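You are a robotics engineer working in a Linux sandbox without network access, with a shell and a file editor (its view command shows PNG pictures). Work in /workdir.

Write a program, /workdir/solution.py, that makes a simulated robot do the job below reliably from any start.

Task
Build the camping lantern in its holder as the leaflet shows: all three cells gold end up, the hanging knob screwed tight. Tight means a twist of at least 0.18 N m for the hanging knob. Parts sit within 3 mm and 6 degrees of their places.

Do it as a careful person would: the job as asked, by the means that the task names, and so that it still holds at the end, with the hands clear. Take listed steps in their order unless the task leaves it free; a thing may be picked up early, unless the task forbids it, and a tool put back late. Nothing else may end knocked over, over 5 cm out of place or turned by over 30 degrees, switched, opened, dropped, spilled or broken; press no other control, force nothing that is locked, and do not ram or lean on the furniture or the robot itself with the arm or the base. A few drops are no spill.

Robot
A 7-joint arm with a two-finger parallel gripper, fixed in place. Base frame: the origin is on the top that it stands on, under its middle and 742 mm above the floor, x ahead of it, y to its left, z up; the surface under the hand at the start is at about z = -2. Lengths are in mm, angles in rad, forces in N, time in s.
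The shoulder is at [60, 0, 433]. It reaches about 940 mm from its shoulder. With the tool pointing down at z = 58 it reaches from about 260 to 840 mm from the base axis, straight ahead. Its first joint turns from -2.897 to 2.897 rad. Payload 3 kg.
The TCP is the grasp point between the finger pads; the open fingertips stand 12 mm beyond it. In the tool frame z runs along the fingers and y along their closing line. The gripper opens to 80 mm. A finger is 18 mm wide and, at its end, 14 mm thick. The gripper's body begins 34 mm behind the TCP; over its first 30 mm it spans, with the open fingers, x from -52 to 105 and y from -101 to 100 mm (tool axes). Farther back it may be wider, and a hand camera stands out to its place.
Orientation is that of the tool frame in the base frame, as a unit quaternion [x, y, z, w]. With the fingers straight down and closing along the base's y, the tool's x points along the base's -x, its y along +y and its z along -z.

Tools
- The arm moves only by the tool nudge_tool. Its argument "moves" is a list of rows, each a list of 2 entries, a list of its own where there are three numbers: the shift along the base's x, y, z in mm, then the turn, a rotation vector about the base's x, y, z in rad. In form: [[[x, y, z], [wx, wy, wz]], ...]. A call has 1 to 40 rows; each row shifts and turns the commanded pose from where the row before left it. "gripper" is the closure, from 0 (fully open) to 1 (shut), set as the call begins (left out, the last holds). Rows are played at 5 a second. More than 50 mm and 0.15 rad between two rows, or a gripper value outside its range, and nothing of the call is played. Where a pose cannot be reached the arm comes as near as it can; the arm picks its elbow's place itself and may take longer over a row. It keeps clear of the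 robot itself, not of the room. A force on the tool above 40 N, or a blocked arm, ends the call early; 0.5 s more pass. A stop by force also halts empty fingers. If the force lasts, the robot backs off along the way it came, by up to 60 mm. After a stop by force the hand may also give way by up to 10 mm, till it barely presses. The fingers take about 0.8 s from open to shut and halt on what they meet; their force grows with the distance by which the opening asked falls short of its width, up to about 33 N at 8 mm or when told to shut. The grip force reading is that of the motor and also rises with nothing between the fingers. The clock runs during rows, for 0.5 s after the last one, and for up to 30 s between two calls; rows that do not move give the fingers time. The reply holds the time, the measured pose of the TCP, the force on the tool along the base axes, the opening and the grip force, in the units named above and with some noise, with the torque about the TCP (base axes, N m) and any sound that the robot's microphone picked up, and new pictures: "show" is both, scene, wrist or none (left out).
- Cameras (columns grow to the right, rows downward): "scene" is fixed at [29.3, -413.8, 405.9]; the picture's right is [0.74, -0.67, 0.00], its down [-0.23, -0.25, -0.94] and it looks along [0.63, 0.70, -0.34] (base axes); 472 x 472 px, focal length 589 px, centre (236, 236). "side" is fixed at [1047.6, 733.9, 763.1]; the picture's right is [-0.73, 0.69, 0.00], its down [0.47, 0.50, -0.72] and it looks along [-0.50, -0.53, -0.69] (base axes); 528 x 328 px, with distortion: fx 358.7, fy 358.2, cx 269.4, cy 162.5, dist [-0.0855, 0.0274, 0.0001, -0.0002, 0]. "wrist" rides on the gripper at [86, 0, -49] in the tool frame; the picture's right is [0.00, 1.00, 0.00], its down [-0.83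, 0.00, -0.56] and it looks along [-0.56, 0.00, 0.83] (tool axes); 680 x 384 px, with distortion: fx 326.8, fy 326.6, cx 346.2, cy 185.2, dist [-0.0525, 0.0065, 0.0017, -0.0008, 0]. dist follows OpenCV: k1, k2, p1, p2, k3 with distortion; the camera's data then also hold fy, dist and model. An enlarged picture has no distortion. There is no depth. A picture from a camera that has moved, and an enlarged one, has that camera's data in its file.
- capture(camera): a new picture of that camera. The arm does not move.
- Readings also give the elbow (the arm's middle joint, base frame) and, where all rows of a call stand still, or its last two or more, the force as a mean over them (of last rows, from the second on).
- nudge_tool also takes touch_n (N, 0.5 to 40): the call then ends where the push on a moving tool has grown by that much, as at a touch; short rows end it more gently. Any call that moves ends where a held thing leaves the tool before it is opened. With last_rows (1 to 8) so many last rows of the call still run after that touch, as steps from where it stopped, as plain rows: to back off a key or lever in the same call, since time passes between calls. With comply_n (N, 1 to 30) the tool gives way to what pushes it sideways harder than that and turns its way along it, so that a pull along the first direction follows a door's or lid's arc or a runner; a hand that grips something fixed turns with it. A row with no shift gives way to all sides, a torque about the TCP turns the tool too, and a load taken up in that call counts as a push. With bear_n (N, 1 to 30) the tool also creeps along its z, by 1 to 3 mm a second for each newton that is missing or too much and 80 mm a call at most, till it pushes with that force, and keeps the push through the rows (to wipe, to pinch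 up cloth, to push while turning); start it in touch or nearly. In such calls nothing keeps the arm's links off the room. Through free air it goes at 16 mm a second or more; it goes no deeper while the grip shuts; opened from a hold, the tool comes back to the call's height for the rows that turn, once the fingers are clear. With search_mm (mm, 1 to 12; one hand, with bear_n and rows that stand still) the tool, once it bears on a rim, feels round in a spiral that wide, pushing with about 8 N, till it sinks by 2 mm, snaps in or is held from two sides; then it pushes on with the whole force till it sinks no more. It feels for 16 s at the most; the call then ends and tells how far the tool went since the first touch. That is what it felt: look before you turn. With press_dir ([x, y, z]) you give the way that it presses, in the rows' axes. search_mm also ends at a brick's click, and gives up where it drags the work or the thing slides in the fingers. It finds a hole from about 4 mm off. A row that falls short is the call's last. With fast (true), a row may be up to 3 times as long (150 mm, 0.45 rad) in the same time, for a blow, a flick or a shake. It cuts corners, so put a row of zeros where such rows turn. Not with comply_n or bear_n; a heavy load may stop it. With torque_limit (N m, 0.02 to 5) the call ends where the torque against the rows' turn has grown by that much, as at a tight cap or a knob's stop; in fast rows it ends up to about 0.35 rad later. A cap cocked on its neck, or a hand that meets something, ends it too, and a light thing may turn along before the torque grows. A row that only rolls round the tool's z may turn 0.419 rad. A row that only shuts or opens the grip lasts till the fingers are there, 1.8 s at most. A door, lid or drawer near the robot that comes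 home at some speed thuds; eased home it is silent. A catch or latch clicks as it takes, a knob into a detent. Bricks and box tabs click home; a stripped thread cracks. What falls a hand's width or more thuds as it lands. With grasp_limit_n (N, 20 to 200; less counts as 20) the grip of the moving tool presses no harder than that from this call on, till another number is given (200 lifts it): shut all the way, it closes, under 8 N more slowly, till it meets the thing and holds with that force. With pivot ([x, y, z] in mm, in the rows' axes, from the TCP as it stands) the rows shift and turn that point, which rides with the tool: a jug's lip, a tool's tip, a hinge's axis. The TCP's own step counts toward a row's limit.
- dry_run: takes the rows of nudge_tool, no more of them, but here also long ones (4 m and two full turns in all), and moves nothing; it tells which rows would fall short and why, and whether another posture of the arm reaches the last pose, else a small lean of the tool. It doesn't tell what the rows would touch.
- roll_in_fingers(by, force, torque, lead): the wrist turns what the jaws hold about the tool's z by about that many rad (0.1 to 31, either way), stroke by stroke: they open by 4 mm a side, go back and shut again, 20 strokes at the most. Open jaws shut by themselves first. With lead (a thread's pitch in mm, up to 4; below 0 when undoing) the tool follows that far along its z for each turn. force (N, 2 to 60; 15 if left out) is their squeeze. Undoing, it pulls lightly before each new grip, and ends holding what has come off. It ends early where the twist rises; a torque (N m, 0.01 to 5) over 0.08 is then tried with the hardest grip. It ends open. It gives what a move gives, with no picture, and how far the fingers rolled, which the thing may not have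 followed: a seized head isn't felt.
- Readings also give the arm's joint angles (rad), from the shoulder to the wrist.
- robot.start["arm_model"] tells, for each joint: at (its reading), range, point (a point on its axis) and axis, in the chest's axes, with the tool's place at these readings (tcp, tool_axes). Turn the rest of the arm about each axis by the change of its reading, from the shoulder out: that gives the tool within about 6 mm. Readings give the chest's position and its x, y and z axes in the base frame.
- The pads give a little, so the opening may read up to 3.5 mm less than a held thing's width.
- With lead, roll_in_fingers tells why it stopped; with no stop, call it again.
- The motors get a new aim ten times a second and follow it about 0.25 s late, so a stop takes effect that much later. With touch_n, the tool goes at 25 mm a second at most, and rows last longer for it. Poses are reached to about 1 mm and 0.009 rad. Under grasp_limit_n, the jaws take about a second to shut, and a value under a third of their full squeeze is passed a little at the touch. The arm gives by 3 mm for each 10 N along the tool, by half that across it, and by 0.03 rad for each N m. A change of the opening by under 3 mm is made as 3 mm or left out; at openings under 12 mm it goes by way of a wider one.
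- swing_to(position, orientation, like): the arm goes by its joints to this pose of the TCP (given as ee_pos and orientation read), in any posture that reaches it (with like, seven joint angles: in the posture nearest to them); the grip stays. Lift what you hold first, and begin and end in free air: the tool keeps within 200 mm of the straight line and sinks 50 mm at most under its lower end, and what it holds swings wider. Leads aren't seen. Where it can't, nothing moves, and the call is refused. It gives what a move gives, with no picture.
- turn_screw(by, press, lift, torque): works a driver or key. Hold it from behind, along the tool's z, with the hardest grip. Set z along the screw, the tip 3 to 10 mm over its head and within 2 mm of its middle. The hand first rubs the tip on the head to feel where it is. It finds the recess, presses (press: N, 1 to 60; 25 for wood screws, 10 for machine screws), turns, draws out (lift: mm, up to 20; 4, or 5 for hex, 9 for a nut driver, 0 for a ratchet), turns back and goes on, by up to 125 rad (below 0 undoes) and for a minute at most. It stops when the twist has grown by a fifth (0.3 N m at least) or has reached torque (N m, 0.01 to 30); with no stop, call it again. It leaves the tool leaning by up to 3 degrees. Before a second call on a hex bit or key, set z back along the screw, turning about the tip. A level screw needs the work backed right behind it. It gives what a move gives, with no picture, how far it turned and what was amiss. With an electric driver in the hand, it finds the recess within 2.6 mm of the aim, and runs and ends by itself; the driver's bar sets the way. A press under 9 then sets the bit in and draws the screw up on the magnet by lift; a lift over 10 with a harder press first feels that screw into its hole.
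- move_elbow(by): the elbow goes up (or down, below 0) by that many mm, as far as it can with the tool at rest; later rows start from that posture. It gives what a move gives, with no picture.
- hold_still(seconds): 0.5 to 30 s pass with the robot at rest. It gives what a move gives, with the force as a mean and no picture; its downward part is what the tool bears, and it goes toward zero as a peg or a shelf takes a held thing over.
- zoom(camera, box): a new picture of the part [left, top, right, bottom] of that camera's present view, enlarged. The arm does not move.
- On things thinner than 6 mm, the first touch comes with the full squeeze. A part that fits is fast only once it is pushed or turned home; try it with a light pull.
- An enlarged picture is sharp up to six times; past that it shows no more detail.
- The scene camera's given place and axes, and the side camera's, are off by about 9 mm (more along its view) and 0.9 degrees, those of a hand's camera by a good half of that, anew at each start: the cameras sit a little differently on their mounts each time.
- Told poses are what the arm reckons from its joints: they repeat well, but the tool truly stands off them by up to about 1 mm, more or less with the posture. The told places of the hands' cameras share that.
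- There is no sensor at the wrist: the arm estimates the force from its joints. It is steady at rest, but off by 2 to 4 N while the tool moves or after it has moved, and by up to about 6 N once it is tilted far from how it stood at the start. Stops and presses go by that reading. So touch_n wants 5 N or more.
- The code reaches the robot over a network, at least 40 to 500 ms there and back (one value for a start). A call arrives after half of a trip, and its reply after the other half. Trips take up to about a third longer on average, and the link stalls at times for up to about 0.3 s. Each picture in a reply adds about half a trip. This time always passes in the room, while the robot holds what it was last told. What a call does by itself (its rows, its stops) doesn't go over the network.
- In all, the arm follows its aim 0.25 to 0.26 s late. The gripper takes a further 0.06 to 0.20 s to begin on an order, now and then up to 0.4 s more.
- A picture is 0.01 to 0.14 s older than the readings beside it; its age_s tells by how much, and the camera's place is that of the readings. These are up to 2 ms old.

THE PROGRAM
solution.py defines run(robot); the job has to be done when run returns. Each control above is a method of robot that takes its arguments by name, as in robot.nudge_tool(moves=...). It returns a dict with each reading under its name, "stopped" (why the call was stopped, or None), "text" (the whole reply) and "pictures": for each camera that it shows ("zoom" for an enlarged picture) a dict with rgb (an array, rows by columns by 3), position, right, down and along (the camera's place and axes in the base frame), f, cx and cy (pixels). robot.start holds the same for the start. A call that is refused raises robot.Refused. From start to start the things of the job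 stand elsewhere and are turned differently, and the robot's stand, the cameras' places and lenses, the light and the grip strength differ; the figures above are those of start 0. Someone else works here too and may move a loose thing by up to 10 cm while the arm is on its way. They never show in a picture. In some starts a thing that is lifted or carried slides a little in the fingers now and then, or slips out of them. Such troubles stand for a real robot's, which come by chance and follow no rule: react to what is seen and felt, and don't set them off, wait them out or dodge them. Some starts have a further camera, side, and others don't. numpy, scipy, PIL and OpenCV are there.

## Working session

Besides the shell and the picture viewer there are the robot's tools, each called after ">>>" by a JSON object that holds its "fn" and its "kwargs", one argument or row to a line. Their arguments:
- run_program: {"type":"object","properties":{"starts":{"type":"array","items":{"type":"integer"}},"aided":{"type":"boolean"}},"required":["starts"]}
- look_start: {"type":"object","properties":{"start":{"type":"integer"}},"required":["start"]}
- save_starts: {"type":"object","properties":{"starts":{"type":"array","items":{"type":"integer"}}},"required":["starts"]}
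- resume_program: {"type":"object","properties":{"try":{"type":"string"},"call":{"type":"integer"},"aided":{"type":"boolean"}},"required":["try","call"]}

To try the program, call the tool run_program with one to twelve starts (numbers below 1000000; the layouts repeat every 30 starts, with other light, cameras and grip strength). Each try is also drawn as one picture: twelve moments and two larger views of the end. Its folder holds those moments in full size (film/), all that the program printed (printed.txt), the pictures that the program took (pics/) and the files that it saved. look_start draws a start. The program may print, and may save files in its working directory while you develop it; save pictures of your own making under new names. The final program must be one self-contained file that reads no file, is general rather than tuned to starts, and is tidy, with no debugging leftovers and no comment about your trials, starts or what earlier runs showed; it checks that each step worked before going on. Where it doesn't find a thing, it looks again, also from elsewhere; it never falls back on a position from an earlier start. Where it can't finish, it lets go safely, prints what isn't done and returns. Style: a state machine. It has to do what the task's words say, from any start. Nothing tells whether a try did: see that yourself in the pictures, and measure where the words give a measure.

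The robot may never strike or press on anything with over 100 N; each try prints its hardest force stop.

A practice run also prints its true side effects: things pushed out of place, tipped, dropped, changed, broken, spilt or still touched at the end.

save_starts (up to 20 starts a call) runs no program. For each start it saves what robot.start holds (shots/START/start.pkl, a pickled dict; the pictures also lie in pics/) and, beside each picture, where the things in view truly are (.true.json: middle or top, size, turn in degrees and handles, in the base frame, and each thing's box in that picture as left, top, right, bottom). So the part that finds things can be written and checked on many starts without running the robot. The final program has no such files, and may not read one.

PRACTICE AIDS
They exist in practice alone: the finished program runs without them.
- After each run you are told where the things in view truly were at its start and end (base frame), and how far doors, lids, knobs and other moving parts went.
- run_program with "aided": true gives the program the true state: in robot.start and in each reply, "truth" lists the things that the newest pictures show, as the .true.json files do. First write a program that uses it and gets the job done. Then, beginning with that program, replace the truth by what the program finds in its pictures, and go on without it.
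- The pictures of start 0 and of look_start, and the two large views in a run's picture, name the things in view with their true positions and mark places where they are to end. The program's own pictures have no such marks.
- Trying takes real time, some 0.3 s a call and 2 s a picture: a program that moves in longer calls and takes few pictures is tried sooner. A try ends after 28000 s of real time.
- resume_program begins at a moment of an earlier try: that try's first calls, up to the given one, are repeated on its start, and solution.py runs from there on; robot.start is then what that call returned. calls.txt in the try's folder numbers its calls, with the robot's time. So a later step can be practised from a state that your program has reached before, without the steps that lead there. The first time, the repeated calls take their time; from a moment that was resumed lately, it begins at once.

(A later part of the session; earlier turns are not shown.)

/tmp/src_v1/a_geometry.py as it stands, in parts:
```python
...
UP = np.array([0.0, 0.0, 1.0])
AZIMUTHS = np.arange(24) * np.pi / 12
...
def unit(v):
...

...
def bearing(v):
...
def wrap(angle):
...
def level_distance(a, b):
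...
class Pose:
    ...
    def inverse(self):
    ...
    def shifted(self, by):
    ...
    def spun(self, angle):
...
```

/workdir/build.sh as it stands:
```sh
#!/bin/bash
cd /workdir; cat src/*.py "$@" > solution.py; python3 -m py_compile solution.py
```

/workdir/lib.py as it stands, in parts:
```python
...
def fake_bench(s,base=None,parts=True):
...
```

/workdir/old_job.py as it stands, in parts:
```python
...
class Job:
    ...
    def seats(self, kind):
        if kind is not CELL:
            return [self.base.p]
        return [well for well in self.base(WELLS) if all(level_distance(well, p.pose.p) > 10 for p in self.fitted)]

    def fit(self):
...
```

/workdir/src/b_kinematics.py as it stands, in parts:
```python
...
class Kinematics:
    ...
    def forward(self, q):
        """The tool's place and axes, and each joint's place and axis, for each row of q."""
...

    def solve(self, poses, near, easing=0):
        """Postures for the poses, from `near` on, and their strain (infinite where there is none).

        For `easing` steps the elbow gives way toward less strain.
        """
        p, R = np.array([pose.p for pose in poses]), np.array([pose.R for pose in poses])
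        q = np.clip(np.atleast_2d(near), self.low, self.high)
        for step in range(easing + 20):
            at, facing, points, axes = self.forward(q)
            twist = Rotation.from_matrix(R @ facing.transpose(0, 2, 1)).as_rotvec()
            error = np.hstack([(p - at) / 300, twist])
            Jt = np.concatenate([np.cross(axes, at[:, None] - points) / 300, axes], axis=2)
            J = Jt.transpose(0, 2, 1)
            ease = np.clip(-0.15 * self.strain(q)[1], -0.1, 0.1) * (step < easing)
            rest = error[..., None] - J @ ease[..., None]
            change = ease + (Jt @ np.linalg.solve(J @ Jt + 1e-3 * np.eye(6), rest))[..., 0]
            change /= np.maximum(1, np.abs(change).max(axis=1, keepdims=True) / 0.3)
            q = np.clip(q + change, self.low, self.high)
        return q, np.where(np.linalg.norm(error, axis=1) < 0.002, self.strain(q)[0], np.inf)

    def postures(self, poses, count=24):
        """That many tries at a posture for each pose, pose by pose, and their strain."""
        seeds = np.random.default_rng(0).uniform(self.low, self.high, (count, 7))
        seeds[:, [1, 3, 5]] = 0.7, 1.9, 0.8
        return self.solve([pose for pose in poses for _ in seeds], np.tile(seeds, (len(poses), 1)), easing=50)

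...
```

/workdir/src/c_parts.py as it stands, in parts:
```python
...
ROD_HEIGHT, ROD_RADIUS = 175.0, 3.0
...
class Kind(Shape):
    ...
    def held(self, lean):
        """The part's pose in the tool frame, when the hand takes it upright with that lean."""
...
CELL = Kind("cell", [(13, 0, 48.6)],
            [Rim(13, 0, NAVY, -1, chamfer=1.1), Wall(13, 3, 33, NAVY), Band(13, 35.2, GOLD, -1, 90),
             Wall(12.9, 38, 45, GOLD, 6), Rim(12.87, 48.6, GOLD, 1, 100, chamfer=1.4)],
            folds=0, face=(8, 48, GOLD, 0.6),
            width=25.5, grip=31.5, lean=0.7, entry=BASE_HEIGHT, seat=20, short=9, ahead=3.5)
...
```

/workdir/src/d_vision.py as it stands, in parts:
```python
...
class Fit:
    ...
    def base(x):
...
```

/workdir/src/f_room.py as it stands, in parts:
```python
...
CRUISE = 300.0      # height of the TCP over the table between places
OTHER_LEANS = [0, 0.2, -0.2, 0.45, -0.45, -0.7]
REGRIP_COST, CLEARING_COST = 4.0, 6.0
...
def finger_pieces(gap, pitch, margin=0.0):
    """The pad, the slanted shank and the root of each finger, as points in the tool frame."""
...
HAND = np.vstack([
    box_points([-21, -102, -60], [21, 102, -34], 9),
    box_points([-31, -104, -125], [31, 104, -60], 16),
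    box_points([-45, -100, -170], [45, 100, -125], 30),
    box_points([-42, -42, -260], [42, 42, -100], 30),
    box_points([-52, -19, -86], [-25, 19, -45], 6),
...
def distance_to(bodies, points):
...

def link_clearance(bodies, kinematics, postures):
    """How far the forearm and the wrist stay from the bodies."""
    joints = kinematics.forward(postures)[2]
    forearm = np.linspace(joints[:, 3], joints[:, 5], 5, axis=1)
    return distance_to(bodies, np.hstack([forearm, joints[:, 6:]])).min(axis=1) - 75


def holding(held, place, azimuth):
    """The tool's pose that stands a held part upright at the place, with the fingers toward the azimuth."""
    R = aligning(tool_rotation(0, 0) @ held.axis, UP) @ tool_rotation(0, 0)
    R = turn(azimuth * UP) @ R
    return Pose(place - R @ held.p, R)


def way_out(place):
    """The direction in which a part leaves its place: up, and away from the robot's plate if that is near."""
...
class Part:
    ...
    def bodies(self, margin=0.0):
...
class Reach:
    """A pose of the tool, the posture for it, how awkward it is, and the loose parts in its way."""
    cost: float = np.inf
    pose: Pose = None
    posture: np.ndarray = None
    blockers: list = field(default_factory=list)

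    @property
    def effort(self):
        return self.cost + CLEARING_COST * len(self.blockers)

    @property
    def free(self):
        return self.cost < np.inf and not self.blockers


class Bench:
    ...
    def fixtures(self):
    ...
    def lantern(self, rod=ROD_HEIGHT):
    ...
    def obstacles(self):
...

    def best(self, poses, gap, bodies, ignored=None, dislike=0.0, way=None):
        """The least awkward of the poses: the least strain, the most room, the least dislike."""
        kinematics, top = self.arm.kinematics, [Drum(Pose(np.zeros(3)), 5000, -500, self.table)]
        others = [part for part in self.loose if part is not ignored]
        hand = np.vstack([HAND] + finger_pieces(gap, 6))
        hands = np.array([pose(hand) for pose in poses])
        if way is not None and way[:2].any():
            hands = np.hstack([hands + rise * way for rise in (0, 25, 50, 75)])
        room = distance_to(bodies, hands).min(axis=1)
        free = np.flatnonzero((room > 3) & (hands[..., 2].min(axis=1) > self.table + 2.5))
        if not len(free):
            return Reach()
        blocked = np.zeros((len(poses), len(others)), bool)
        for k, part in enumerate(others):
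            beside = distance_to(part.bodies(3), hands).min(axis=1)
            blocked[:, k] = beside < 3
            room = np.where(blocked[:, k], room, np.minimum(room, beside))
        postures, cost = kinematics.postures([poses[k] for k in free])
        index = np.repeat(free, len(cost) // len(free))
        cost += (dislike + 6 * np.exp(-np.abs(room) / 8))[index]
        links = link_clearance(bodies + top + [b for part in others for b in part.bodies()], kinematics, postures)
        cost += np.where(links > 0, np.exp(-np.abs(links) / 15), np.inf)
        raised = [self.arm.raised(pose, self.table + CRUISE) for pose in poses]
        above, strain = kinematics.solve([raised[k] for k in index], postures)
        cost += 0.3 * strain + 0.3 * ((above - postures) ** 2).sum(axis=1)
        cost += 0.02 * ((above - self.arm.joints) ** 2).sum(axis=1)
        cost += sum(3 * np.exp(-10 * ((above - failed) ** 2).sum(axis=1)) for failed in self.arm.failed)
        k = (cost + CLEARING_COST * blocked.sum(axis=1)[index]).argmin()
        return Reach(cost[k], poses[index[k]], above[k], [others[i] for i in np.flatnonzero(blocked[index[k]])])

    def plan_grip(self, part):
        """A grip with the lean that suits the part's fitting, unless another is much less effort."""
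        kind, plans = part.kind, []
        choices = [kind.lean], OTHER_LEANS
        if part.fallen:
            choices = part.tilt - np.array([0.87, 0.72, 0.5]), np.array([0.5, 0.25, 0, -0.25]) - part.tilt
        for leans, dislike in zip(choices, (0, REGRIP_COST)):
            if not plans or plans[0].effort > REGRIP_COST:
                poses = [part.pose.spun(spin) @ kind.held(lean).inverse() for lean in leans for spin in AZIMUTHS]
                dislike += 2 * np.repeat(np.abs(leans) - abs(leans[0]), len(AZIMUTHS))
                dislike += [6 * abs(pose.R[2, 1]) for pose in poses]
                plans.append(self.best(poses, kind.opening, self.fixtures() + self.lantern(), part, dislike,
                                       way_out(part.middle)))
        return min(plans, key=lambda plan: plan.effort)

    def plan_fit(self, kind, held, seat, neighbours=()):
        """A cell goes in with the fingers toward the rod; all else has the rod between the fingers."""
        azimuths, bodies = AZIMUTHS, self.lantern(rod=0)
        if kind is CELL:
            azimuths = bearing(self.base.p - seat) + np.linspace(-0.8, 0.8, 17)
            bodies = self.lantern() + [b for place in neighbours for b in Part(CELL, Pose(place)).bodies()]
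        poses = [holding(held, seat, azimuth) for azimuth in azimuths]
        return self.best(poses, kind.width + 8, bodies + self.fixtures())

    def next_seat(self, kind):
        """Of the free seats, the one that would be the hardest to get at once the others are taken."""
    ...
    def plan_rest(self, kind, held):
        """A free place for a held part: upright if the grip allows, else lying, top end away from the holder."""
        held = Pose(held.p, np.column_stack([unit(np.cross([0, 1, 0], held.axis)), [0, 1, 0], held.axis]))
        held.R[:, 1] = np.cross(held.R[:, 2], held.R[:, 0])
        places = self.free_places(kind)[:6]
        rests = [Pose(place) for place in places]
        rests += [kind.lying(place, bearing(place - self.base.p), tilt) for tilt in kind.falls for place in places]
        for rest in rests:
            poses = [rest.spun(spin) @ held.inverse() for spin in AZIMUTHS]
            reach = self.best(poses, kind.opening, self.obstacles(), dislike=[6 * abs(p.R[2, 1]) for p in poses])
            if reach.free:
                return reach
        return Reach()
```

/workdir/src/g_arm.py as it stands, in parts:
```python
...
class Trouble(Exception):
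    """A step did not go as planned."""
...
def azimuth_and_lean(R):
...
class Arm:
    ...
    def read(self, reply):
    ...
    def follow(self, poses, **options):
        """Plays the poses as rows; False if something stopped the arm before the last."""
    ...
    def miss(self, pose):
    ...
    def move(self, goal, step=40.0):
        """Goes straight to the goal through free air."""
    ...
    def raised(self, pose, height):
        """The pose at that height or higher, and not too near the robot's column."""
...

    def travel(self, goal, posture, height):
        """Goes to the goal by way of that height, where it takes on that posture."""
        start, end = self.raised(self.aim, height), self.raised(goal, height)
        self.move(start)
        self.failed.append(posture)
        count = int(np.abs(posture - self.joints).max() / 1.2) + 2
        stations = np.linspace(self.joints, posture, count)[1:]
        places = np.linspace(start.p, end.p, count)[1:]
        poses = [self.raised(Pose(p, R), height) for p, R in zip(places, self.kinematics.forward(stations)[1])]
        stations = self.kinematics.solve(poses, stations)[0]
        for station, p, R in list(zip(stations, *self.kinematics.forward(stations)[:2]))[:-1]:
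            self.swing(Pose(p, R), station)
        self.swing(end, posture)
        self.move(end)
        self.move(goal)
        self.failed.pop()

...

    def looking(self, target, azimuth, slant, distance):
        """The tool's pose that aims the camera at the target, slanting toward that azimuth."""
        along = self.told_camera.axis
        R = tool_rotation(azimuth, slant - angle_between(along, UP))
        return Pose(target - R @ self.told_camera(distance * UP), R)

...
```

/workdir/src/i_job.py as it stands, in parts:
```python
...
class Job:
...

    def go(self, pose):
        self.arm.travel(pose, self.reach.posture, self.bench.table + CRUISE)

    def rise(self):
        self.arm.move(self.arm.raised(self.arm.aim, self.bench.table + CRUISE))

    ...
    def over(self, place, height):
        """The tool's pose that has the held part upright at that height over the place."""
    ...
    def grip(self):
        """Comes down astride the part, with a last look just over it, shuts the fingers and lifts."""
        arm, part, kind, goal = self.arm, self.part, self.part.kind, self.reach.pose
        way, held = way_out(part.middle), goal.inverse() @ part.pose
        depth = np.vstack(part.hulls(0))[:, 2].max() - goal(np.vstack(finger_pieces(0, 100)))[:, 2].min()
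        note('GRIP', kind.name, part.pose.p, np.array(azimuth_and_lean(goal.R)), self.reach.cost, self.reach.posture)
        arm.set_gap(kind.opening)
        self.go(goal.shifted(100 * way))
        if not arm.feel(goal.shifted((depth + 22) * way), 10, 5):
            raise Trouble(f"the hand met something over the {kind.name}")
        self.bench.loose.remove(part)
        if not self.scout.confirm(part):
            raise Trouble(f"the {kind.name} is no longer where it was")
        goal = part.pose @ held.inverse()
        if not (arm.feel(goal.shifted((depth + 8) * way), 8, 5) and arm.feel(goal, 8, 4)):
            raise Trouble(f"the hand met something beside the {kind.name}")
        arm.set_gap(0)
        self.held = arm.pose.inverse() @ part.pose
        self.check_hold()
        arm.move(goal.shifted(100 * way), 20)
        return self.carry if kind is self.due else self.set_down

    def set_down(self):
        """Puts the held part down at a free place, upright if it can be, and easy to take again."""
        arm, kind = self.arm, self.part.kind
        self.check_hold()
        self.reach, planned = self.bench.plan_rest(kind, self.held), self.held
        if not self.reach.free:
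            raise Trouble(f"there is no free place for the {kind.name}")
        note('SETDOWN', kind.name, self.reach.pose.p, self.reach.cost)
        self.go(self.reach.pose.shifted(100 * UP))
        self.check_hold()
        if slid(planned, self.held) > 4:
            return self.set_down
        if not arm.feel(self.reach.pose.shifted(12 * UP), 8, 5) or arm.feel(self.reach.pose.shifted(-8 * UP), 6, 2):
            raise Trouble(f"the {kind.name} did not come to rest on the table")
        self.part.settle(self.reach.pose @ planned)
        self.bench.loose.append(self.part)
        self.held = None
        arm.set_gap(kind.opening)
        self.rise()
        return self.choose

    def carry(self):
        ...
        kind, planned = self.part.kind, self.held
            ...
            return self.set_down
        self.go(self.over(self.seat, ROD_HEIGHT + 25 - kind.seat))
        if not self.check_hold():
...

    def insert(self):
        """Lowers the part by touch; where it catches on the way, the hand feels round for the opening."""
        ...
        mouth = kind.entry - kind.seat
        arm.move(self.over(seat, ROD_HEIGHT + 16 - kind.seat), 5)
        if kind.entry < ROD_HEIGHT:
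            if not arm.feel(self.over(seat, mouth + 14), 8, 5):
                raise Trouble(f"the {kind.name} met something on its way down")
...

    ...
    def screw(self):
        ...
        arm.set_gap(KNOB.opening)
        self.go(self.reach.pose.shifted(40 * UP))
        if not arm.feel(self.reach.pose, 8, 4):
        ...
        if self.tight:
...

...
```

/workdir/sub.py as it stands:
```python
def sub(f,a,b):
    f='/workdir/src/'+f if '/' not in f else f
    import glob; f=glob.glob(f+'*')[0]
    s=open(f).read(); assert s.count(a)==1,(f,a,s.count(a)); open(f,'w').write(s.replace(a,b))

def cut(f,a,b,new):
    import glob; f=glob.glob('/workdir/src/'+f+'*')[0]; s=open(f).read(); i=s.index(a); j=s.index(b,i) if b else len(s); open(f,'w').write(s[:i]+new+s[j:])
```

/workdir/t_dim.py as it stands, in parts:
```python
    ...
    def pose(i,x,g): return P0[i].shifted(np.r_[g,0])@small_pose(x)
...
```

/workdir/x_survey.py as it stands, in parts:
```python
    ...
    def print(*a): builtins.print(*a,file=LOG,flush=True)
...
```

```bash
cd /workdir && python3 - <<'EOF'
from sub import *
sub('f_','''                dislike += 2 * np.repeat(np.abs(leans) - abs(leans[0]), len(AZIMUTHS))
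                dislike += [6 * abs(pose.R[2, 1]) for pose in poses]
''','''                dislike += 2 * np.repeat(np.abs(leans) - abs(leans[0]), len(AZIMUTHS))
''')
sub('f_','''        held = Pose(held.p, np.column_stack([unit(np.cross([0, 1, 0], held.axis)), [0, 1, 0], held.axis]))
        held.R[:, 1] = np.cross(held.R[:, 2], held.R[:, 0])
''','')
sub('f_',''', self.obstacles(), dislike=[6 * abs(p.R[2, 1]) for p in poses])''',''', self.obstacles())''')
sub('f_','''        cost += (dislike + 6 * np.exp(-np.abs(room) / 8))[index]
''','''        askew = np.abs([pose.R[2, 1] for pose in poses])
        cost += (dislike + 6 * askew + 6 * np.exp(-np.abs(room) / 8))[index]
''')
EOF
./build.sh dev.py dev_x.py; time (python3 t_plan.py 0 15 > /tmp/p1 & python3 t_plan.py 15 30 > /tmp/p2; wait; cat /tmp/p1 /tmp/p2)
```

```text
 0 n8 b 22 [  49 3.4 -2.0| 3.8][ 168 2.7 -2.8| 3.2][ -73 3.7  1.4| 3.8] deck 5.5
 1 n8 b 16 [  13 4.0 -2.1| 5.0][ 134 2.6 -2.8| 3.9*][-109 4.4* -3.5| 5.3*]
 2 n8 b 84 [  -4 4.5 -2.1|   -][ 117 2.8 -2.4| 3.3][-125 3.5 -3.5|   -] deck 5.2
 3 n8 b 89 [-151 2.9 -3.2| 3.4][ -31 7.0  1.3| 8.0*][  91 2.8 -2.4| 2.9*] knob 5.3
 4 n8 b 23 [-175 2.7 -3.2| 2.7][ -57 6.6  1.8|   -][  66 2.9 -2.3| 3.2] hood 5.3
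 5 n8 b-24 [  11 3.9 -2.1| 5.1][ 132 2.6 -2.7| 2.6][-111 4.1  1.5| 5.1]
 6 n8 b 34 [-136 3.7 -3.2| 4.6*][ -15 5.2 -2.2| 7.3*][ 107 2.7 -2.5| 4.0] hood 4.7
 7 n8 b 75 [ 176 3.0 -3.2| 4.0][ -66 9.1  1.7|   -][  57 3.3 -2.3| 3.4*]
 8 n8 b 60 [   8 4.8 -2.2| 5.3][ 129 2.7 -2.6| 2.7][-113 4.3 -3.4|   -]
 9 n8 b 76 [  50 3.3 -2.1| 3.4][ 169 2.8 -2.9| 2.8][ -73   -|   -] cell 4.7
10 n8 b 34 [-144 2.8 -3.2| 4.3][ -24 5.3 -1.0| 6.8][  99 3.8 -2.7| 4.5] cell   -
12 n8 b 14 [-168 2.6 -3.1| 3.2][ -50 4.1  1.4| 4.4][  73 2.7 -2.3| 2.9] hood 5.8
13 n8 b 32 [-174 2.7 -3.0| 4.0][ -56 5.2* -0.9| 6.5*][  67 2.9 -2.4| 3.2] cell 4.5
15 n8 b 72 [-173 2.9 -3.0| 3.0][ -54 6.8  1.7|   -][  68 3.1 -2.3| 3.1*] cell 5.7
16 n8 b 16 [  14 4.6 -2.2| 5.6][ 135 2.7 -2.7| 3.3][-108 4.4  1.6| 4.8] deck 5.0 knob 5.7
17 n8 b 72 [  51 2.9 -2.1| 3.3][ 170 2.7 -2.9| 2.8][ -71 8.3  1.7|   -] cell 4.8 deck 5.0
18 n8 b 72 [  -1 4.3 -2.1| 6.3][ 120 2.8 -2.5| 2.8][-123 4.4 -3.3|   -]
19 n8 b 37 [ 175 2.7 -3.0| 2.7][ -66 5.4* -1.0|   -][  57 3.3 -2.3| 5.0]
21 n8 b 20 [-173 2.7 -3.1| 3.3][ -55 5.3 -0.9|   -][  68 2.9 -2.4| 3.2]
22 n8 b-77 [  16 3.8 -2.1| 4.8*][ 137 2.5 -2.7| 2.5][-106 4.2  1.5| 4.8] cell 8.7 hood 5.3
23 n8 b 59 [  10 4.0 -2.1| 5.4][ 132 2.7 -2.7| 2.7][-112 4.3* -3.4|   -] deck 4.5
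24 n8 b 71 [   6 3.9 -1.9| 5.6][ 127 2.8 -2.3| 4.1][-115 4.6 -3.5|   -] cell 4.9 cell 5.6
25 n8 b 16 [-163 2.8 -3.1| 3.3][ -45 5.5* -0.8| 5.5*][  79 3.0 -2.5| 3.3]
26 n8 b 25 [-168 4.4 -2.8| 2.9*][ -50 5.1  0.6| 6.4][  73 2.9 -2.3| 3.1] deck 5.1
27 n8 b 21 [  11 3.9 -2.0| 4.8*][ 133 3.0 -2.4| 2.6*][-110 4.1  1.5| 5.6] hood 4.6
28 n8 b 41 [  39 3.1 -2.1| 3.6][ 158 2.6 -2.8| 2.7][ -84 4.5  1.8| 4.5]
29 n8 b 80 [-136 3.3 -3.3| 4.8*][ -15 5.2 -2.2| 7.5][ 107 2.8 -2.5| 2.9]
real	0m49.752s
user	1m34.700s
sys	0m0.659s
```

```bash
cd /workdir && python3 - <<'EOF'
from sub import *
sub('b_','''    def solve(self, poses, near, easing=0):''','''    def solve(self, poses, near, easing=0, facing_counts=True):''')
sub('b_','''            error = np.hstack([(p - at) / 300, twist])
            Jt = np.concatenate([np.cross(axes, at[:, None] - points) / 300, axes], axis=2)
''','''            error = np.hstack([(p - at) / 300, facing_counts * twist])
            Jt = np.concatenate([np.cross(axes, at[:, None] - points) / 300, facing_counts * axes], axis=2)
''')
sub('b_','''    def postures(self''','''    def follow(self, pose, near):
        """A posture near `near` with the tool at that pose, and True; or only at its place, and False."""
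        q, strain = self.solve([pose], near)
        if strain[0] < np.inf and np.abs(q[0] - near).max() < 0.9:
            return q[0], True
        return self.solve([pose], near, facing_counts=False)[0][0], False

    def pose(self, posture):
        p, R, _, _ = self.forward(posture)
        return Pose(p[0], R[0])

    def postures(self''')
cut('g_','    def travel(self','    def looking','''    def rise(self, height):
        """Takes the hand up to that height: straight, or back and up where the wrist would not follow."""
        if not self.kinematics.follow(self.raised(self.aim, height), self.joints)[1]:
            self.move(self.aim.shifted(max(0.0, height - 180 - self.aim.p[2]) * UP), 15)
            self.move(self.aim @ Pose(-BACK_OFF * UP), 20)
            self.swing(self.kinematics.follow(self.raised(self.aim, height), self.joints)[0])
        self.move(self.raised(self.aim, height))

    def travel(self, goal, posture, height):
        """Goes to the goal by way of that height, and arrives in about that posture."""
        kinematics = self.kinematics
        self.rise(height)
        self.failed.append(posture)
        end = self.raised(goal, height)
        above = kinematics.follow(end, posture)[0]
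        count = int(np.abs(above - self.joints).max() / 1.2) + 2
        for station, place in list(zip(np.linspace(self.joints, above, count), np.linspace(self.aim.p, end.p, count)))[1:]:
            self.swing(kinematics.follow(self.raised(Pose(place, kinematics.pose(station).R), height), station)[0])
        self.swing(posture, goal)
        self.move(goal)
        self.failed.pop()

    def swing(self, posture, pose=None):
        """Goes by the joints to that posture, and to exactly that pose, if the robot finds a way."""
        pose = pose or self.kinematics.pose(posture)
        try:
            self.read(self.robot.swing_to(position=pose.p.tolist(), like=posture.tolist(),
                                          orientation=Rotation.from_matrix(pose.R).as_quat().tolist()))
        except self.robot.Refused:
            return
        self.aim = pose if self.miss(pose) < 6 else self.pose
        if self.stopped:
            raise Trouble(f"a swing ended early ({self.stopped})")

''')
sub('f_','OTHER_LEANS =','BACK_OFF = 60.0     # how far a leaning hand draws back from the rod before it turns\nOTHER_LEANS =')
sub('f_','''    """A pose of the tool, the posture for it, how awkward it is, and the loose parts in its way."""
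    cost: float = np.inf
    pose: Pose = None
''','''    """A pose of the tool, how awkward it is, and the loose parts in its way.

    The hand comes to it from the pose `via`, which it takes on in that `posture`.
    """
    cost: float = np.inf
    pose: Pose = None
    via: Pose = None
''')
sub('f_','ignored=None, dislike=0.0, way=None):','vias=None, dislike=0.0, ignored=None):')
sub('f_','''        hands = np.array([pose(hand) for pose in poses])
        if way is not None and way[:2].any():
            hands = np.hstack([hands + rise * way for rise in (0, 25, 50, 75)])
''','''        vias = vias or poses
        hands = np.array([pose(hand) for pose in poses])
        if level_distance(poses[0].p, vias[0].p) > 1:
            hands = np.hstack(np.linspace(hands, [via(hand) for via in vias], 4))
''')
sub('f_','''        raised = [self.arm.raised(pose, self.table + CRUISE) for pose in poses]
        above, strain = kinematics.solve([raised[k] for k in index], postures)
''','''        above, strain = kinematics.solve([vias[k] for k in index], postures, easing=10)
''')
sub('f_','''        return Reach(cost[k], poses[index[k]], above[k], [others[i] for i in np.flatnonzero(blocked[index[k]])])
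''','''        blockers = [others[i] for i in np.flatnonzero(blocked[index[k]])]
        return Reach(cost[k], poses[index[k]], vias[index[k]], above[k], blockers)
''')
sub('f_','''                plans.append(self.best(poses, kind.opening, self.fixtures() + self.lantern(), part, dislike,
                                       way_out(part.middle)))
''','''                vias = [pose.shifted(LIFT * way_out(part.middle)) for pose in poses]
                plans.append(self.best(poses, kind.opening, self.fixtures() + self.lantern(), vias, dislike, part))
''')
sub('f_','BACK_OFF =','LIFT = 100.0        # how far a part goes straight up from the table\nBACK_OFF =')
sub('f_','''        return self.best(poses, kind.width + 8, bodies + self.fixtures())
''','''        vias = [pose.shifted(rise * UP) @ Pose(-back * UP) for pose in poses]
        return self.best(poses, kind.width + 8, bodies + self.fixtures(), vias)
''')
sub('f_','''        azimuths, bodies = AZIMUTHS, self.lantern(rod=0)
        if kind is CELL:
''','''        azimuths, bodies = AZIMUTHS, self.lantern(rod=0)
        rise, back = ROD_HEIGHT + 25 - kind.seat, 0
        if kind is CELL:
            rise, back = kind.entry + 14 - kind.seat, BACK_OFF
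''')
sub('f_','''self.best(poses, kind.opening, self.obstacles())''','''self.best(poses, kind.opening, self.obstacles(), [pose.shifted(LIFT * UP) for pose in poses])''')
sub('i_','''    def go(self, pose):
        self.arm.travel(pose, self.reach.posture, self.bench.table + CRUISE)
''','''    def approach(self):
        self.arm.travel(self.reach.via, self.reach.posture, self.bench.table + CRUISE)
''')
sub('i_','self.arm.move(self.arm.raised(self.arm.aim, self.bench.table + CRUISE))','self.arm.rise(self.bench.table + CRUISE)')
sub('i_','self.go(goal.shifted(100 * way))','self.approach()')
sub('i_','goal.shifted(100 * way), 20','goal.shifted(LIFT * way), 20')
sub('i_','self.go(self.reach.pose.shifted(100 * UP))','self.approach()')
sub('i_','self.go(self.over(self.seat, ROD_HEIGHT + 25 - kind.seat))','self.approach()')
sub('i_','self.go(self.reach.pose.shifted(40 * UP))','self.approach()')
sub('i_','''        arm.move(self.over(seat, ROD_HEIGHT + 16 - kind.seat), 5)
        if kind.entry < ROD_HEIGHT:
''','''        if kind is not CELL:
            arm.move(self.over(seat, ROD_HEIGHT + 16 - kind.seat), 5)
        if kind.entry < ROD_HEIGHT:
''')
EOF
./build.sh dev.py dev_x.py; time (python3 t_plan.py 0 15 > /tmp/p1 & python3 t_plan.py 15 30 > /tmp/p2; wait; cat /tmp/p1 /tmp/p2 | sed 's/ -\?[0-9]\.[0-9]|/|/g')
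```

```text
 0 n8 b 22 [  49 3.3| 3.7][ 168 2.7| 3.3][ -73 3.3 | 3.4] deck 5.4
 1 n8 b 16 [  13 3.7| 4.8][ 134 2.6| 3.8*][-109 3.4| 5.0*]
 2 n8 b 84 [  -4 4.3| 6.4][ 117 2.7| 3.3][-125 3.3| 5.0] deck 5.2
 3 n8 b 89 [-151 2.9| 3.3][ -31 6.5 | 6.1*][  91 2.7| 2.8*] knob 5.2
 4 n8 b 23 [-175 2.6| 2.6][ -57 3.5 | 3.6][  66 2.8| 3.0] hood 5.1
 5 n8 b-24 [  11 3.6| 4.9][ 132 2.5| 2.6][-111 3.6| 4.8]
 6 n8 b 34 [-136 3.6| 3.6*][ -15 4.8 | 5.2*][ 107 2.6| 3.9] hood 4.6
 7 n8 b 75 [ 176 3.0| 3.9][ -66 6.6|   -][  57 3.2| 3.2*]
 8 n8 b 60 [   8 4.7| 5.3][ 129 2.7| 2.7][-113 3.8|   -]
 9 n8 b 76 [  50 3.2| 3.3][ 169 2.7| 2.8][ -73 8.3 |   -] cell 4.6
10 n8 b 34 [-144 2.7| 4.2][ -24 4.2| 4.4][  99 3.7| 4.3] cell   -
12 n8 b 14 [-168 2.5| 3.1][ -50 3.5 | 3.7][  73 2.6| 2.8] hood 5.7
13 n8 b 32 [-174 2.6| 3.9][ -56 4.8 | 4.5*][  67 2.8| 3.0] cell 4.3
15 n8 b 72 [-173 3.0| 3.3][ -54 4.7|   -][  68 3.1| 3.0*] cell 5.3
16 n8 b 16 [  14 4.3| 5.3][ 135 2.6| 3.2][-108 3.6 | 4.3] deck 5.0 knob 5.3
17 n8 b 72 [  51 2.9| 3.3][ 170 2.7| 3.7][ -71 5.5|   -] deck 5.0
18 n8 b 72 [  -1 4.1| 5.8][ 120 2.7| 2.7][-123 4.3|   -]
19 n8 b 37 [ 175 2.6| 2.7][ -66 5.3 |   -][  57 3.1| 4.7]
21 n8 b 20 [-173 2.7| 3.2][ -55 3.5 | 4.0][  68 2.8| 3.1]
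22 n8 b-77 [  16 3.5| 4.5*][ 137 2.4| 2.4][-106 3.7 | 4.5] cell 7.7
23 n8 b 59 [  10 3.7| 5.3][ 132 2.6| 2.6][-112 3.9*|   -] deck 4.5
24 n8 b 71 [   6 3.7| 5.4][ 127 2.7| 4.0][-115 4.5|   -] cell 4.8 cell 5.5
25 n8 b 16 [-163 2.7| 3.1][ -45 3.5 | 4.0*][  79 2.8| 3.1]
26 n8 b 25 [-168 3.9| 2.9*][ -50 3.4 | 3.6][  73 2.8| 3.0]
27 n8 b 21 [  11 3.7| 4.7*][ 133 2.9| 2.5*][-110 3.7 | 5.4]
28 n8 b 41 [  39 3.0| 3.4][ 158 2.6| 2.6][ -84 3.4 | 3.7]
29 n8 b 80 [-136 3.3| 4.2*][ -15 5.1| 6.4][ 107 2.7| 2.8]
real	0m53.151s
user	1m43.173s
sys	0m0.962s
```

```bash
cd /workdir && python3 - <<'EOF'
from sub import *
cut('b_','''            J = Jt.transpose(0, 2, 1)''','''            change /= ''','''            ease = np.clip(-0.15 * self.strain(q)[1], -0.1, 0.1) * (step < easing)
            change = np.zeros_like(q)
            for _ in range(2):      # the second time without the joints that have come to an end
                Jt = Jt * ~((q <= self.low) & (change < 0) | (q >= self.high) & (change > 0))[..., None]
                J = Jt.transpose(0, 2, 1)
                rest = error[..., None] - J @ ease[..., None]
                change = ease + (Jt @ np.linalg.solve(J @ Jt + 1e-3 * np.eye(6), rest))[..., 0]
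''')
EOF
cat > /tmp/t4.py <<'EOF'
import sys; sys.path.insert(0,'/workdir')
from lib import *
for s in (3,7,9,15,17,19,29):
    B=fake_bench(s); t=time.time(); seat=B.next_seat(CELL); r=B.plan_fit(CELL,CELL.held(.7),seat)
    q=B.arm.kinematics.solve([r.pose],r.posture)
    print(s,'%.0fs'%(time.time()-t),round(r.cost,1),'dev',np.degrees(wrap(azimuth_and_lean(r.pose.R)[0]-bearing(B.base.p-seat))).round(),r.posture,q[0],B.arm.kinematics.follow(B.arm.raised(r.via,300),r.posture))
for s in (10,22):
  B=fake_bench(s)
  for p in B.loose:
    r=B.plan_grip(p); print(p.kind.name,p.pose.p,r.cost,r.pose and np.array(azimuth_and_lean(r.pose.R)),r.posture)
EOF
python3 /tmp/t4.py
```

```text
3 1s 6.5 dev 34.0 [ 0.07  1.1   1.14  2.5  -2.53  0.67  1.53] [[ 0.26  1.32  0.95  2.25 -2.7   0.68  1.56]] (array([-0.2 ,  0.8 ,  1.54,  2.6 , -2.04,  0.49,  1.36]), True)
7 1s 5.6 dev -34.0 [ 0.84  0.84  0.85  1.95 -1.24  1.43 -3.5 ] [[ 0.86  1.    0.71  1.91 -1.39  1.33 -3.44]] (array([ 0.81,  0.55,  0.97,  2.02, -1.17,  1.59, -3.5 ]), False)
9 1s 5.6 dev 29.0 [ 2.03  0.74 -0.22  2.19  1.6  -0.53 -0.37] [[ 2.    1.02 -0.26  2.07  1.28 -0.47 -0.01]] (array([ 2.05,  0.31, -0.26,  2.33,  1.7 , -0.52, -0.37]), False)
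15 1s 4.9 dev 17.0 [ 1.86  0.72 -0.17  2.22  1.32 -0.52 -0.26] [[ 1.78  1.01 -0.18  2.05  1.06 -0.52 -0.  ]] (array([ 1.92,  0.34, -0.24,  2.36,  1.42, -0.52, -0.26]), False)
17 1s 5.0 dev 29.0 [ 1.89  0.79 -0.2   2.03  1.71 -0.52 -0.57] [[ 1.92  1.07 -0.3   1.89  1.5  -0.4  -0.27]] (array([ 1.96,  0.42, -0.28,  2.16,  1.8 , -0.52, -0.57]), False)
19 1s 4.6 dev -29.0 [ 2.05  0.87 -1.01  2.3   0.18  0.7   1.93] [[ 1.85  1.05 -0.81  2.25  0.26  0.51  1.92]] (array([ 2.05,  0.29, -1.25,  2.28,  0.14,  1.03,  1.93]), False)
29 1s 4.6 dev -17.0 [ 1.89  0.44 -0.41  2.36 -2.11  0.32 -3.5 ] [[ 1.79  0.76 -0.33  2.11 -2.3   0.33 -3.25]] (array([ 1.89, -0.01, -0.49,  2.51, -2.12,  0.26, -3.5 ]), False)
cell [560. 193.  -2.] 0.7004450808841592 [3.14 0.7 ] [ 0.28  0.8   0.02  1.62  0.18  1.4  -2.94]
cell [155. 192.  -2.] inf [3.14 0.7 ] [-0.14  0.84  0.77  2.43  2.78 -0.53  0.95]
cell [491. 394.  -2.] 0.6969499392760666 [-2.88  0.7 ] [ 0.63  0.93  0.03  1.39  0.23  1.49 -2.84]
lamp deck [269. 191.  -2.] 2.480357607897721 [-2.88  0.  ] [ 0.04  0.31  0.86  2.58  2.54 -0.42  1.17]
diffuser tube [691. 126.  -2.] 0.047073794353580264 [-0.26  0.  ] [ 0.2   0.66  0.    1.84 -0.    0.64  0.46]
globe [477. 151.  -2.] 0.17860184374475307 [1.05 0.  ] [ 0.33  0.27  0.01  2.57 -0.01  0.3  -0.69]
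hood [593. 514.  -2.] 0.19023002681698553 [1.83 0.  ] [ 0.77  1.03  0.    1.28 -0.    0.83 -1.06]
hanging knob [721. 322.  -2.] 0.1469394940407866 [-0.  0.] [ 0.45  1.02 -0.    1.31  0.    0.81  0.45]
cell [ 296. -569.   -4.] 0.4228324748658644 [1.31 0.7 ] [-1.32  1.    0.04  1.26  0.31  1.51 -2.72]
cell [ 342. -761.   -4.] 0.3812998204701043 [-0.79  0.7 ] [-1.32  1.07  0.19  1.34  0.92  0.19 -1.36]
cell [  94. -349.   -4.] 7.666390607596515 [-2.88 -0.2 ] [-1.41  0.22  0.01  2.76  0.83  0.27  0.66]
lamp deck [  20. -785.   -4.] 0.27888589659058544 [-0.26  0.  ] [-1.62  1.11 -0.    0.94  0.    1.08 -1.36]
diffuser tube [ 357. -326.   -4.] 0.059672449335880784 [0.26 0.  ] [-0.84  0.27  0.01  2.58 -0.01  0.29 -1.09]
globe [ 163. -365.   -4.] 0.27089376773202495 [-0.52  0.  ] [-1.3   0.17  0.    2.77  0.    0.2  -0.77]
hood [ 159. -205.   -4.] 2.301300809328658 [2.36 0.  ] [-1.63  0.31  0.14  2.86 -2.01  0.05 -1.85]
hanging knob [ 240. -348.   -4.] 6.427170588053933 [-0.52 -0.2 ] [-1.    0.38 -0.08  2.59 -0.22  0.36 -0.34]
```

```bash
cd /workdir && cat > /tmp/t4.py <<'EOF'
import sys; sys.path.insert(0,'/workdir')
from lib import *
B=fake_bench(10); p=[p for p in B.loose if p.pose.p[0]<200][0]; K=B.arm.kinematics
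hand=np.vstack([HAND]+finger_pieces(CELL.opening,6))
for lean in (.7,-.7,.45):
  for a in AZIMUTHS:
    P=p.pose.spun(a)@CELL.held(lean).inverse(); room=distance_to(B.fixtures(),P(hand)).min()
    if room<3: continue
    q,c=K.postures([P]); k=c.argmin()
    print(lean,round(a,2),'room %.0f'%room,[(o.kind.name,round(distance_to(o.bodies(),P(hand)).min())) for o in B.loose if o is not p and distance_to(o.bodies(),P(hand)).min()<10],round(c[k],1),q[k],link_clearance(B.fixtures(),K,q[k]),link_clearance([b for o in B.loose for b in o.bodies()],K,q[k]),K.solve([P.shifted(100*way_out(p.middle))],q[k],10)[1])
EOF
python3 /tmp/t4.py
```

```text
0.7 3.14 room 11 [('lamp deck', -9)] 0.2 [ 0.45  0.62  0.33  2.75  0.73  0.43 -3.12] [5.6] [-27.84] [0.05]
0.7 3.4 room 8 [('lamp deck', -7)] 0.1 [ 0.65  0.6   0.21  2.71  0.55  0.5  -3.11] [3.31] [-23.28] [0.02]
0.7 3.67 room 5 [('lamp deck', 4)] 0.0 [ 0.8   0.59  0.13  2.69  0.36  0.55 -3.11] [-2.71] [-11.72] [0.01]
```

```bash
cd /workdir && python3 - <<'EOF'
from sub import *
cut('f_','def link_clearance','def holding','''def forearm_points(kinematics, postures):
    joints = kinematics.forward(postures)[2]
    return np.linspace(joints[:, 3], joints[:, 5], 6, axis=1)


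''')
cut('f_','        blocked = np.zeros((len(poses)','    def plan_grip','''        postures, cost = kinematics.postures([poses[k] for k in free])
        index = np.repeat(free, len(cost) // len(free))
        forearms = forearm_points(kinematics, postures)
        room, blocked = room[index], np.zeros((len(index), len(others)), bool)
        for k, part in enumerate(others):
            beside = np.minimum(distance_to(part.bodies(3), hands).min(axis=1)[index],
                                distance_to(part.bodies(), forearms).min(axis=1) - FOREARM_RADIUS)
            blocked[:, k] = beside < 3
            room = np.where(blocked[:, k], room, np.minimum(room, beside))
        links = distance_to(bodies + top, forearms).min(axis=1) - FOREARM_RADIUS
        askew = np.abs([pose.R[2, 1] for pose in poses])
        above, strain = kinematics.solve([vias[k] for k in index], postures, easing=10)
        cost += (dislike + 6 * askew)[index] + 6 * np.exp(-room / 8)
        cost += np.where(links > 0, np.exp(-np.abs(links) / 15), np.inf)
        cost += 0.3 * strain + 0.3 * ((above - postures) ** 2).sum(axis=1)
        cost += 0.02 * ((above - self.arm.joints) ** 2).sum(axis=1)
        cost += sum(3 * np.exp(-10 * ((above - failed) ** 2).sum(axis=1)) for failed in self.arm.failed)
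        k = (cost + CLEARING_COST * blocked.sum(axis=1)).argmin()
        blockers = [others[i] for i in np.flatnonzero(blocked[k])]
        return Reach(cost[k], poses[index[k]], vias[index[k]], above[k], blockers)

''')
sub('f_','BACK_OFF =','FOREARM_RADIUS = 75.0\nBACK_OFF =')
EOF
python3 - <<'EOF'
import sys; sys.path.insert(0,'/workdir')
from lib import *
B=fake_bench(10); K=B.arm.kinematics; q=B.arm.joints
print(K.pose(q).inverse()(K.forward(q)[2][0]))
for s in (10,22,21,26):
  B=fake_bench(s)
  for p in B.loose:
    r=B.plan_grip(p)
    if r.effort>3: print(s,p.kind.name,p.pose.p,r.cost,[b.kind.name for b in r.blockers],r.pose and np.array(azimuth_and_lean(r.pose.R)),r.posture)
EOF
./build.sh dev.py dev_x.py
```

```text
[[ 394.35 -251.18 -116.37]
 [ 394.35 -251.18 -116.37]
 [ 412.4  -261.99 -431.69]
 [ 343.   -217.68 -437.23]
 [  74.26  -47.14 -207.04]
 [  74.26  -47.14 -207.04]
 [  -0.05    0.01 -100.  ]]
10 cell [155. 192.  -2.] 2.083729865884941 ['lamp deck'] [3.14 0.7 ] [ 0.6   0.21  0.07  2.77  0.55  0.82 -2.99]
22 cell [  94. -349.   -4.] 7.29655502354048 [] [-2.88 -0.2 ] [-1.41  0.22  0.01  2.76  0.83  0.27  0.66]
22 hanging knob [ 240. -348.   -4.] 4.422953298927185 [] [-0.52  0.  ] [-1.08  0.38 -0.01  2.69  0.04  0.07 -0.6 ]
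26 lamp deck [187. 138.  -4.] 3.4600197937816803 [] [3.14 0.  ] [ 1.36  0.19 -0.88  2.73 -2.67 -0.32  0.04]
```

```bash
cd /workdir && wc -l src/*.py && cat build.sh dev.py sub.py
```

```text
   90 src/a_geometry.py
   84 src/b_kinematics.py
  187 src/c_parts.py
  227 src/d_vision.py
  102 src/e_detect.py
  296 src/f_room.py
  142 src/g_arm.py
  129 src/h_scout.py
  285 src/i_job.py
 1542 total
#!/bin/bash
cd /workdir; cat src/*.py "$@" > solution.py; python3 -m py_compile solution.py


# ================= dev
import pickle,time,builtins,traceback
np.set_printoptions(suppress=True,precision=2,linewidth=200,legacy='1.25')
LOG=None; SHOWN=[]; STATE={'n':0,'truth':{}}
def note(*a): builtins.print(*[round(x,2) if isinstance(x,float) else x for x in a],file=LOG,flush=True)
def pack(v): return dict(rgb=v.rgb.astype(np.uint8),f=v.f,cx=v.centre[0]+.5,cy=v.centre[1]+.5,position=v.pose.p,right=v.pose.R[:,0],down=v.pose.R[:,1],along=v.pose.R[:,2],clear=v.clear)
def show(v,shape,pose,fit,prior):
    im=v.rgb[:,:,::-1].astype(np.uint8).copy()
    P=shape.outline((pose.inverse()@v.pose).p)[0]; uv=v.project(pose(P))
    for u in uv[v.shows(uv)]: cv2.circle(im,tuple(np.round(u*16).astype(int).tolist()),14,(0,0,255),-1,cv2.LINE_AA,4)
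    cv2.imwrite('m%03d.jpg'%STATE['n'],im)
    T=STATE['job'].arm.pose
    SHOWN.append(dict(n=STATE['n'],view=pack(v),name=shape.name,pose=(pose.p,pose.R),prior=(prior.p,prior.R),tool=(T.p,T.R),truth=STATE.get('last')))
    F=turn(UP*azimuth_and_lean(T.R)[0])
    note('  see',STATE['n'],shape.name,pose.p,'d(fwd,left,up)',(pose.p-prior.p)@F,'tilt',np.degrees(pose.axis@F)[:2],'m%.2f w%.2f s%.2f'%(fit.match,fit.weakest,fit.seen))
class Spy:
    def __init__(s,r): s._r=r; s.start=r.start; s.Refused=r.Refused
    def __getattr__(s,name):
        def call(**k):
            STATE['n']+=1
            try: r=getattr(s._r,name)(**k)
            except s.Refused as e: note('   #%d'%STATE['n'],name,'REFUSED',e); raise
            if r.get('truth'):
                T=r['truth']; T=T['things'] if isinstance(T,dict) else T; STATE['last']=T
            if 'ee_pos' in r:
                o={a:b for a,b in k.items() if a not in('moves','position','orientation','like')}
                std=('time','ee_pos','orientation','ft_force','torque','finger_gap','grasp_force','joint angles','elbow','chest','truth','pictures','joints allow','mean force')
                extra=[l for l in r['text'].split('\n') if l and not l.startswith(std)]
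                note('   #%d'%STATE['n'],name[:5],len(k.get('moves',[])),o or '','t%.0f'%r['time'],np.array(r['ee_pos']),'F',np.array(r['ft_force']),'g',r['finger_gap'],' | '.join(extra).replace('the force on the tool changed by as much as was asked','touch').split('; the commanded')[0][:500])
            return r
        return call
def run(robot):
    global LOG
    LOG=open('log.txt','w'); job=STATE['job']=Job(Spy(robot))
    try: job.run()
    except Exception: note(traceback.format_exc()); builtins.print(traceback.format_exc()[-600:])
    pickle.dump(dict(shown=SHOWN,base=job.bench.base and (job.bench.base.p,job.bench.base.R),mount=(job.arm.mount.p,job.arm.mount.R)),open('data.pkl','wb'))
def sub(f,a,b):
    f='/workdir/src/'+f if '/' not in f else f
    import glob; f=glob.glob(f+'*')[0]
    s=open(f).read(); assert s.count(a)==1,(f,a,s.count(a)); open(f,'w').write(s.replace(a,b))

def cut(f,a,b,new):
    import glob; f=glob.glob('/workdir/src/'+f+'*')[0]; s=open(f).read(); i=s.index(a); j=s.index(b,i) if b else len(s); open(f,'w').write(s[:i]+new+s[j:])
```

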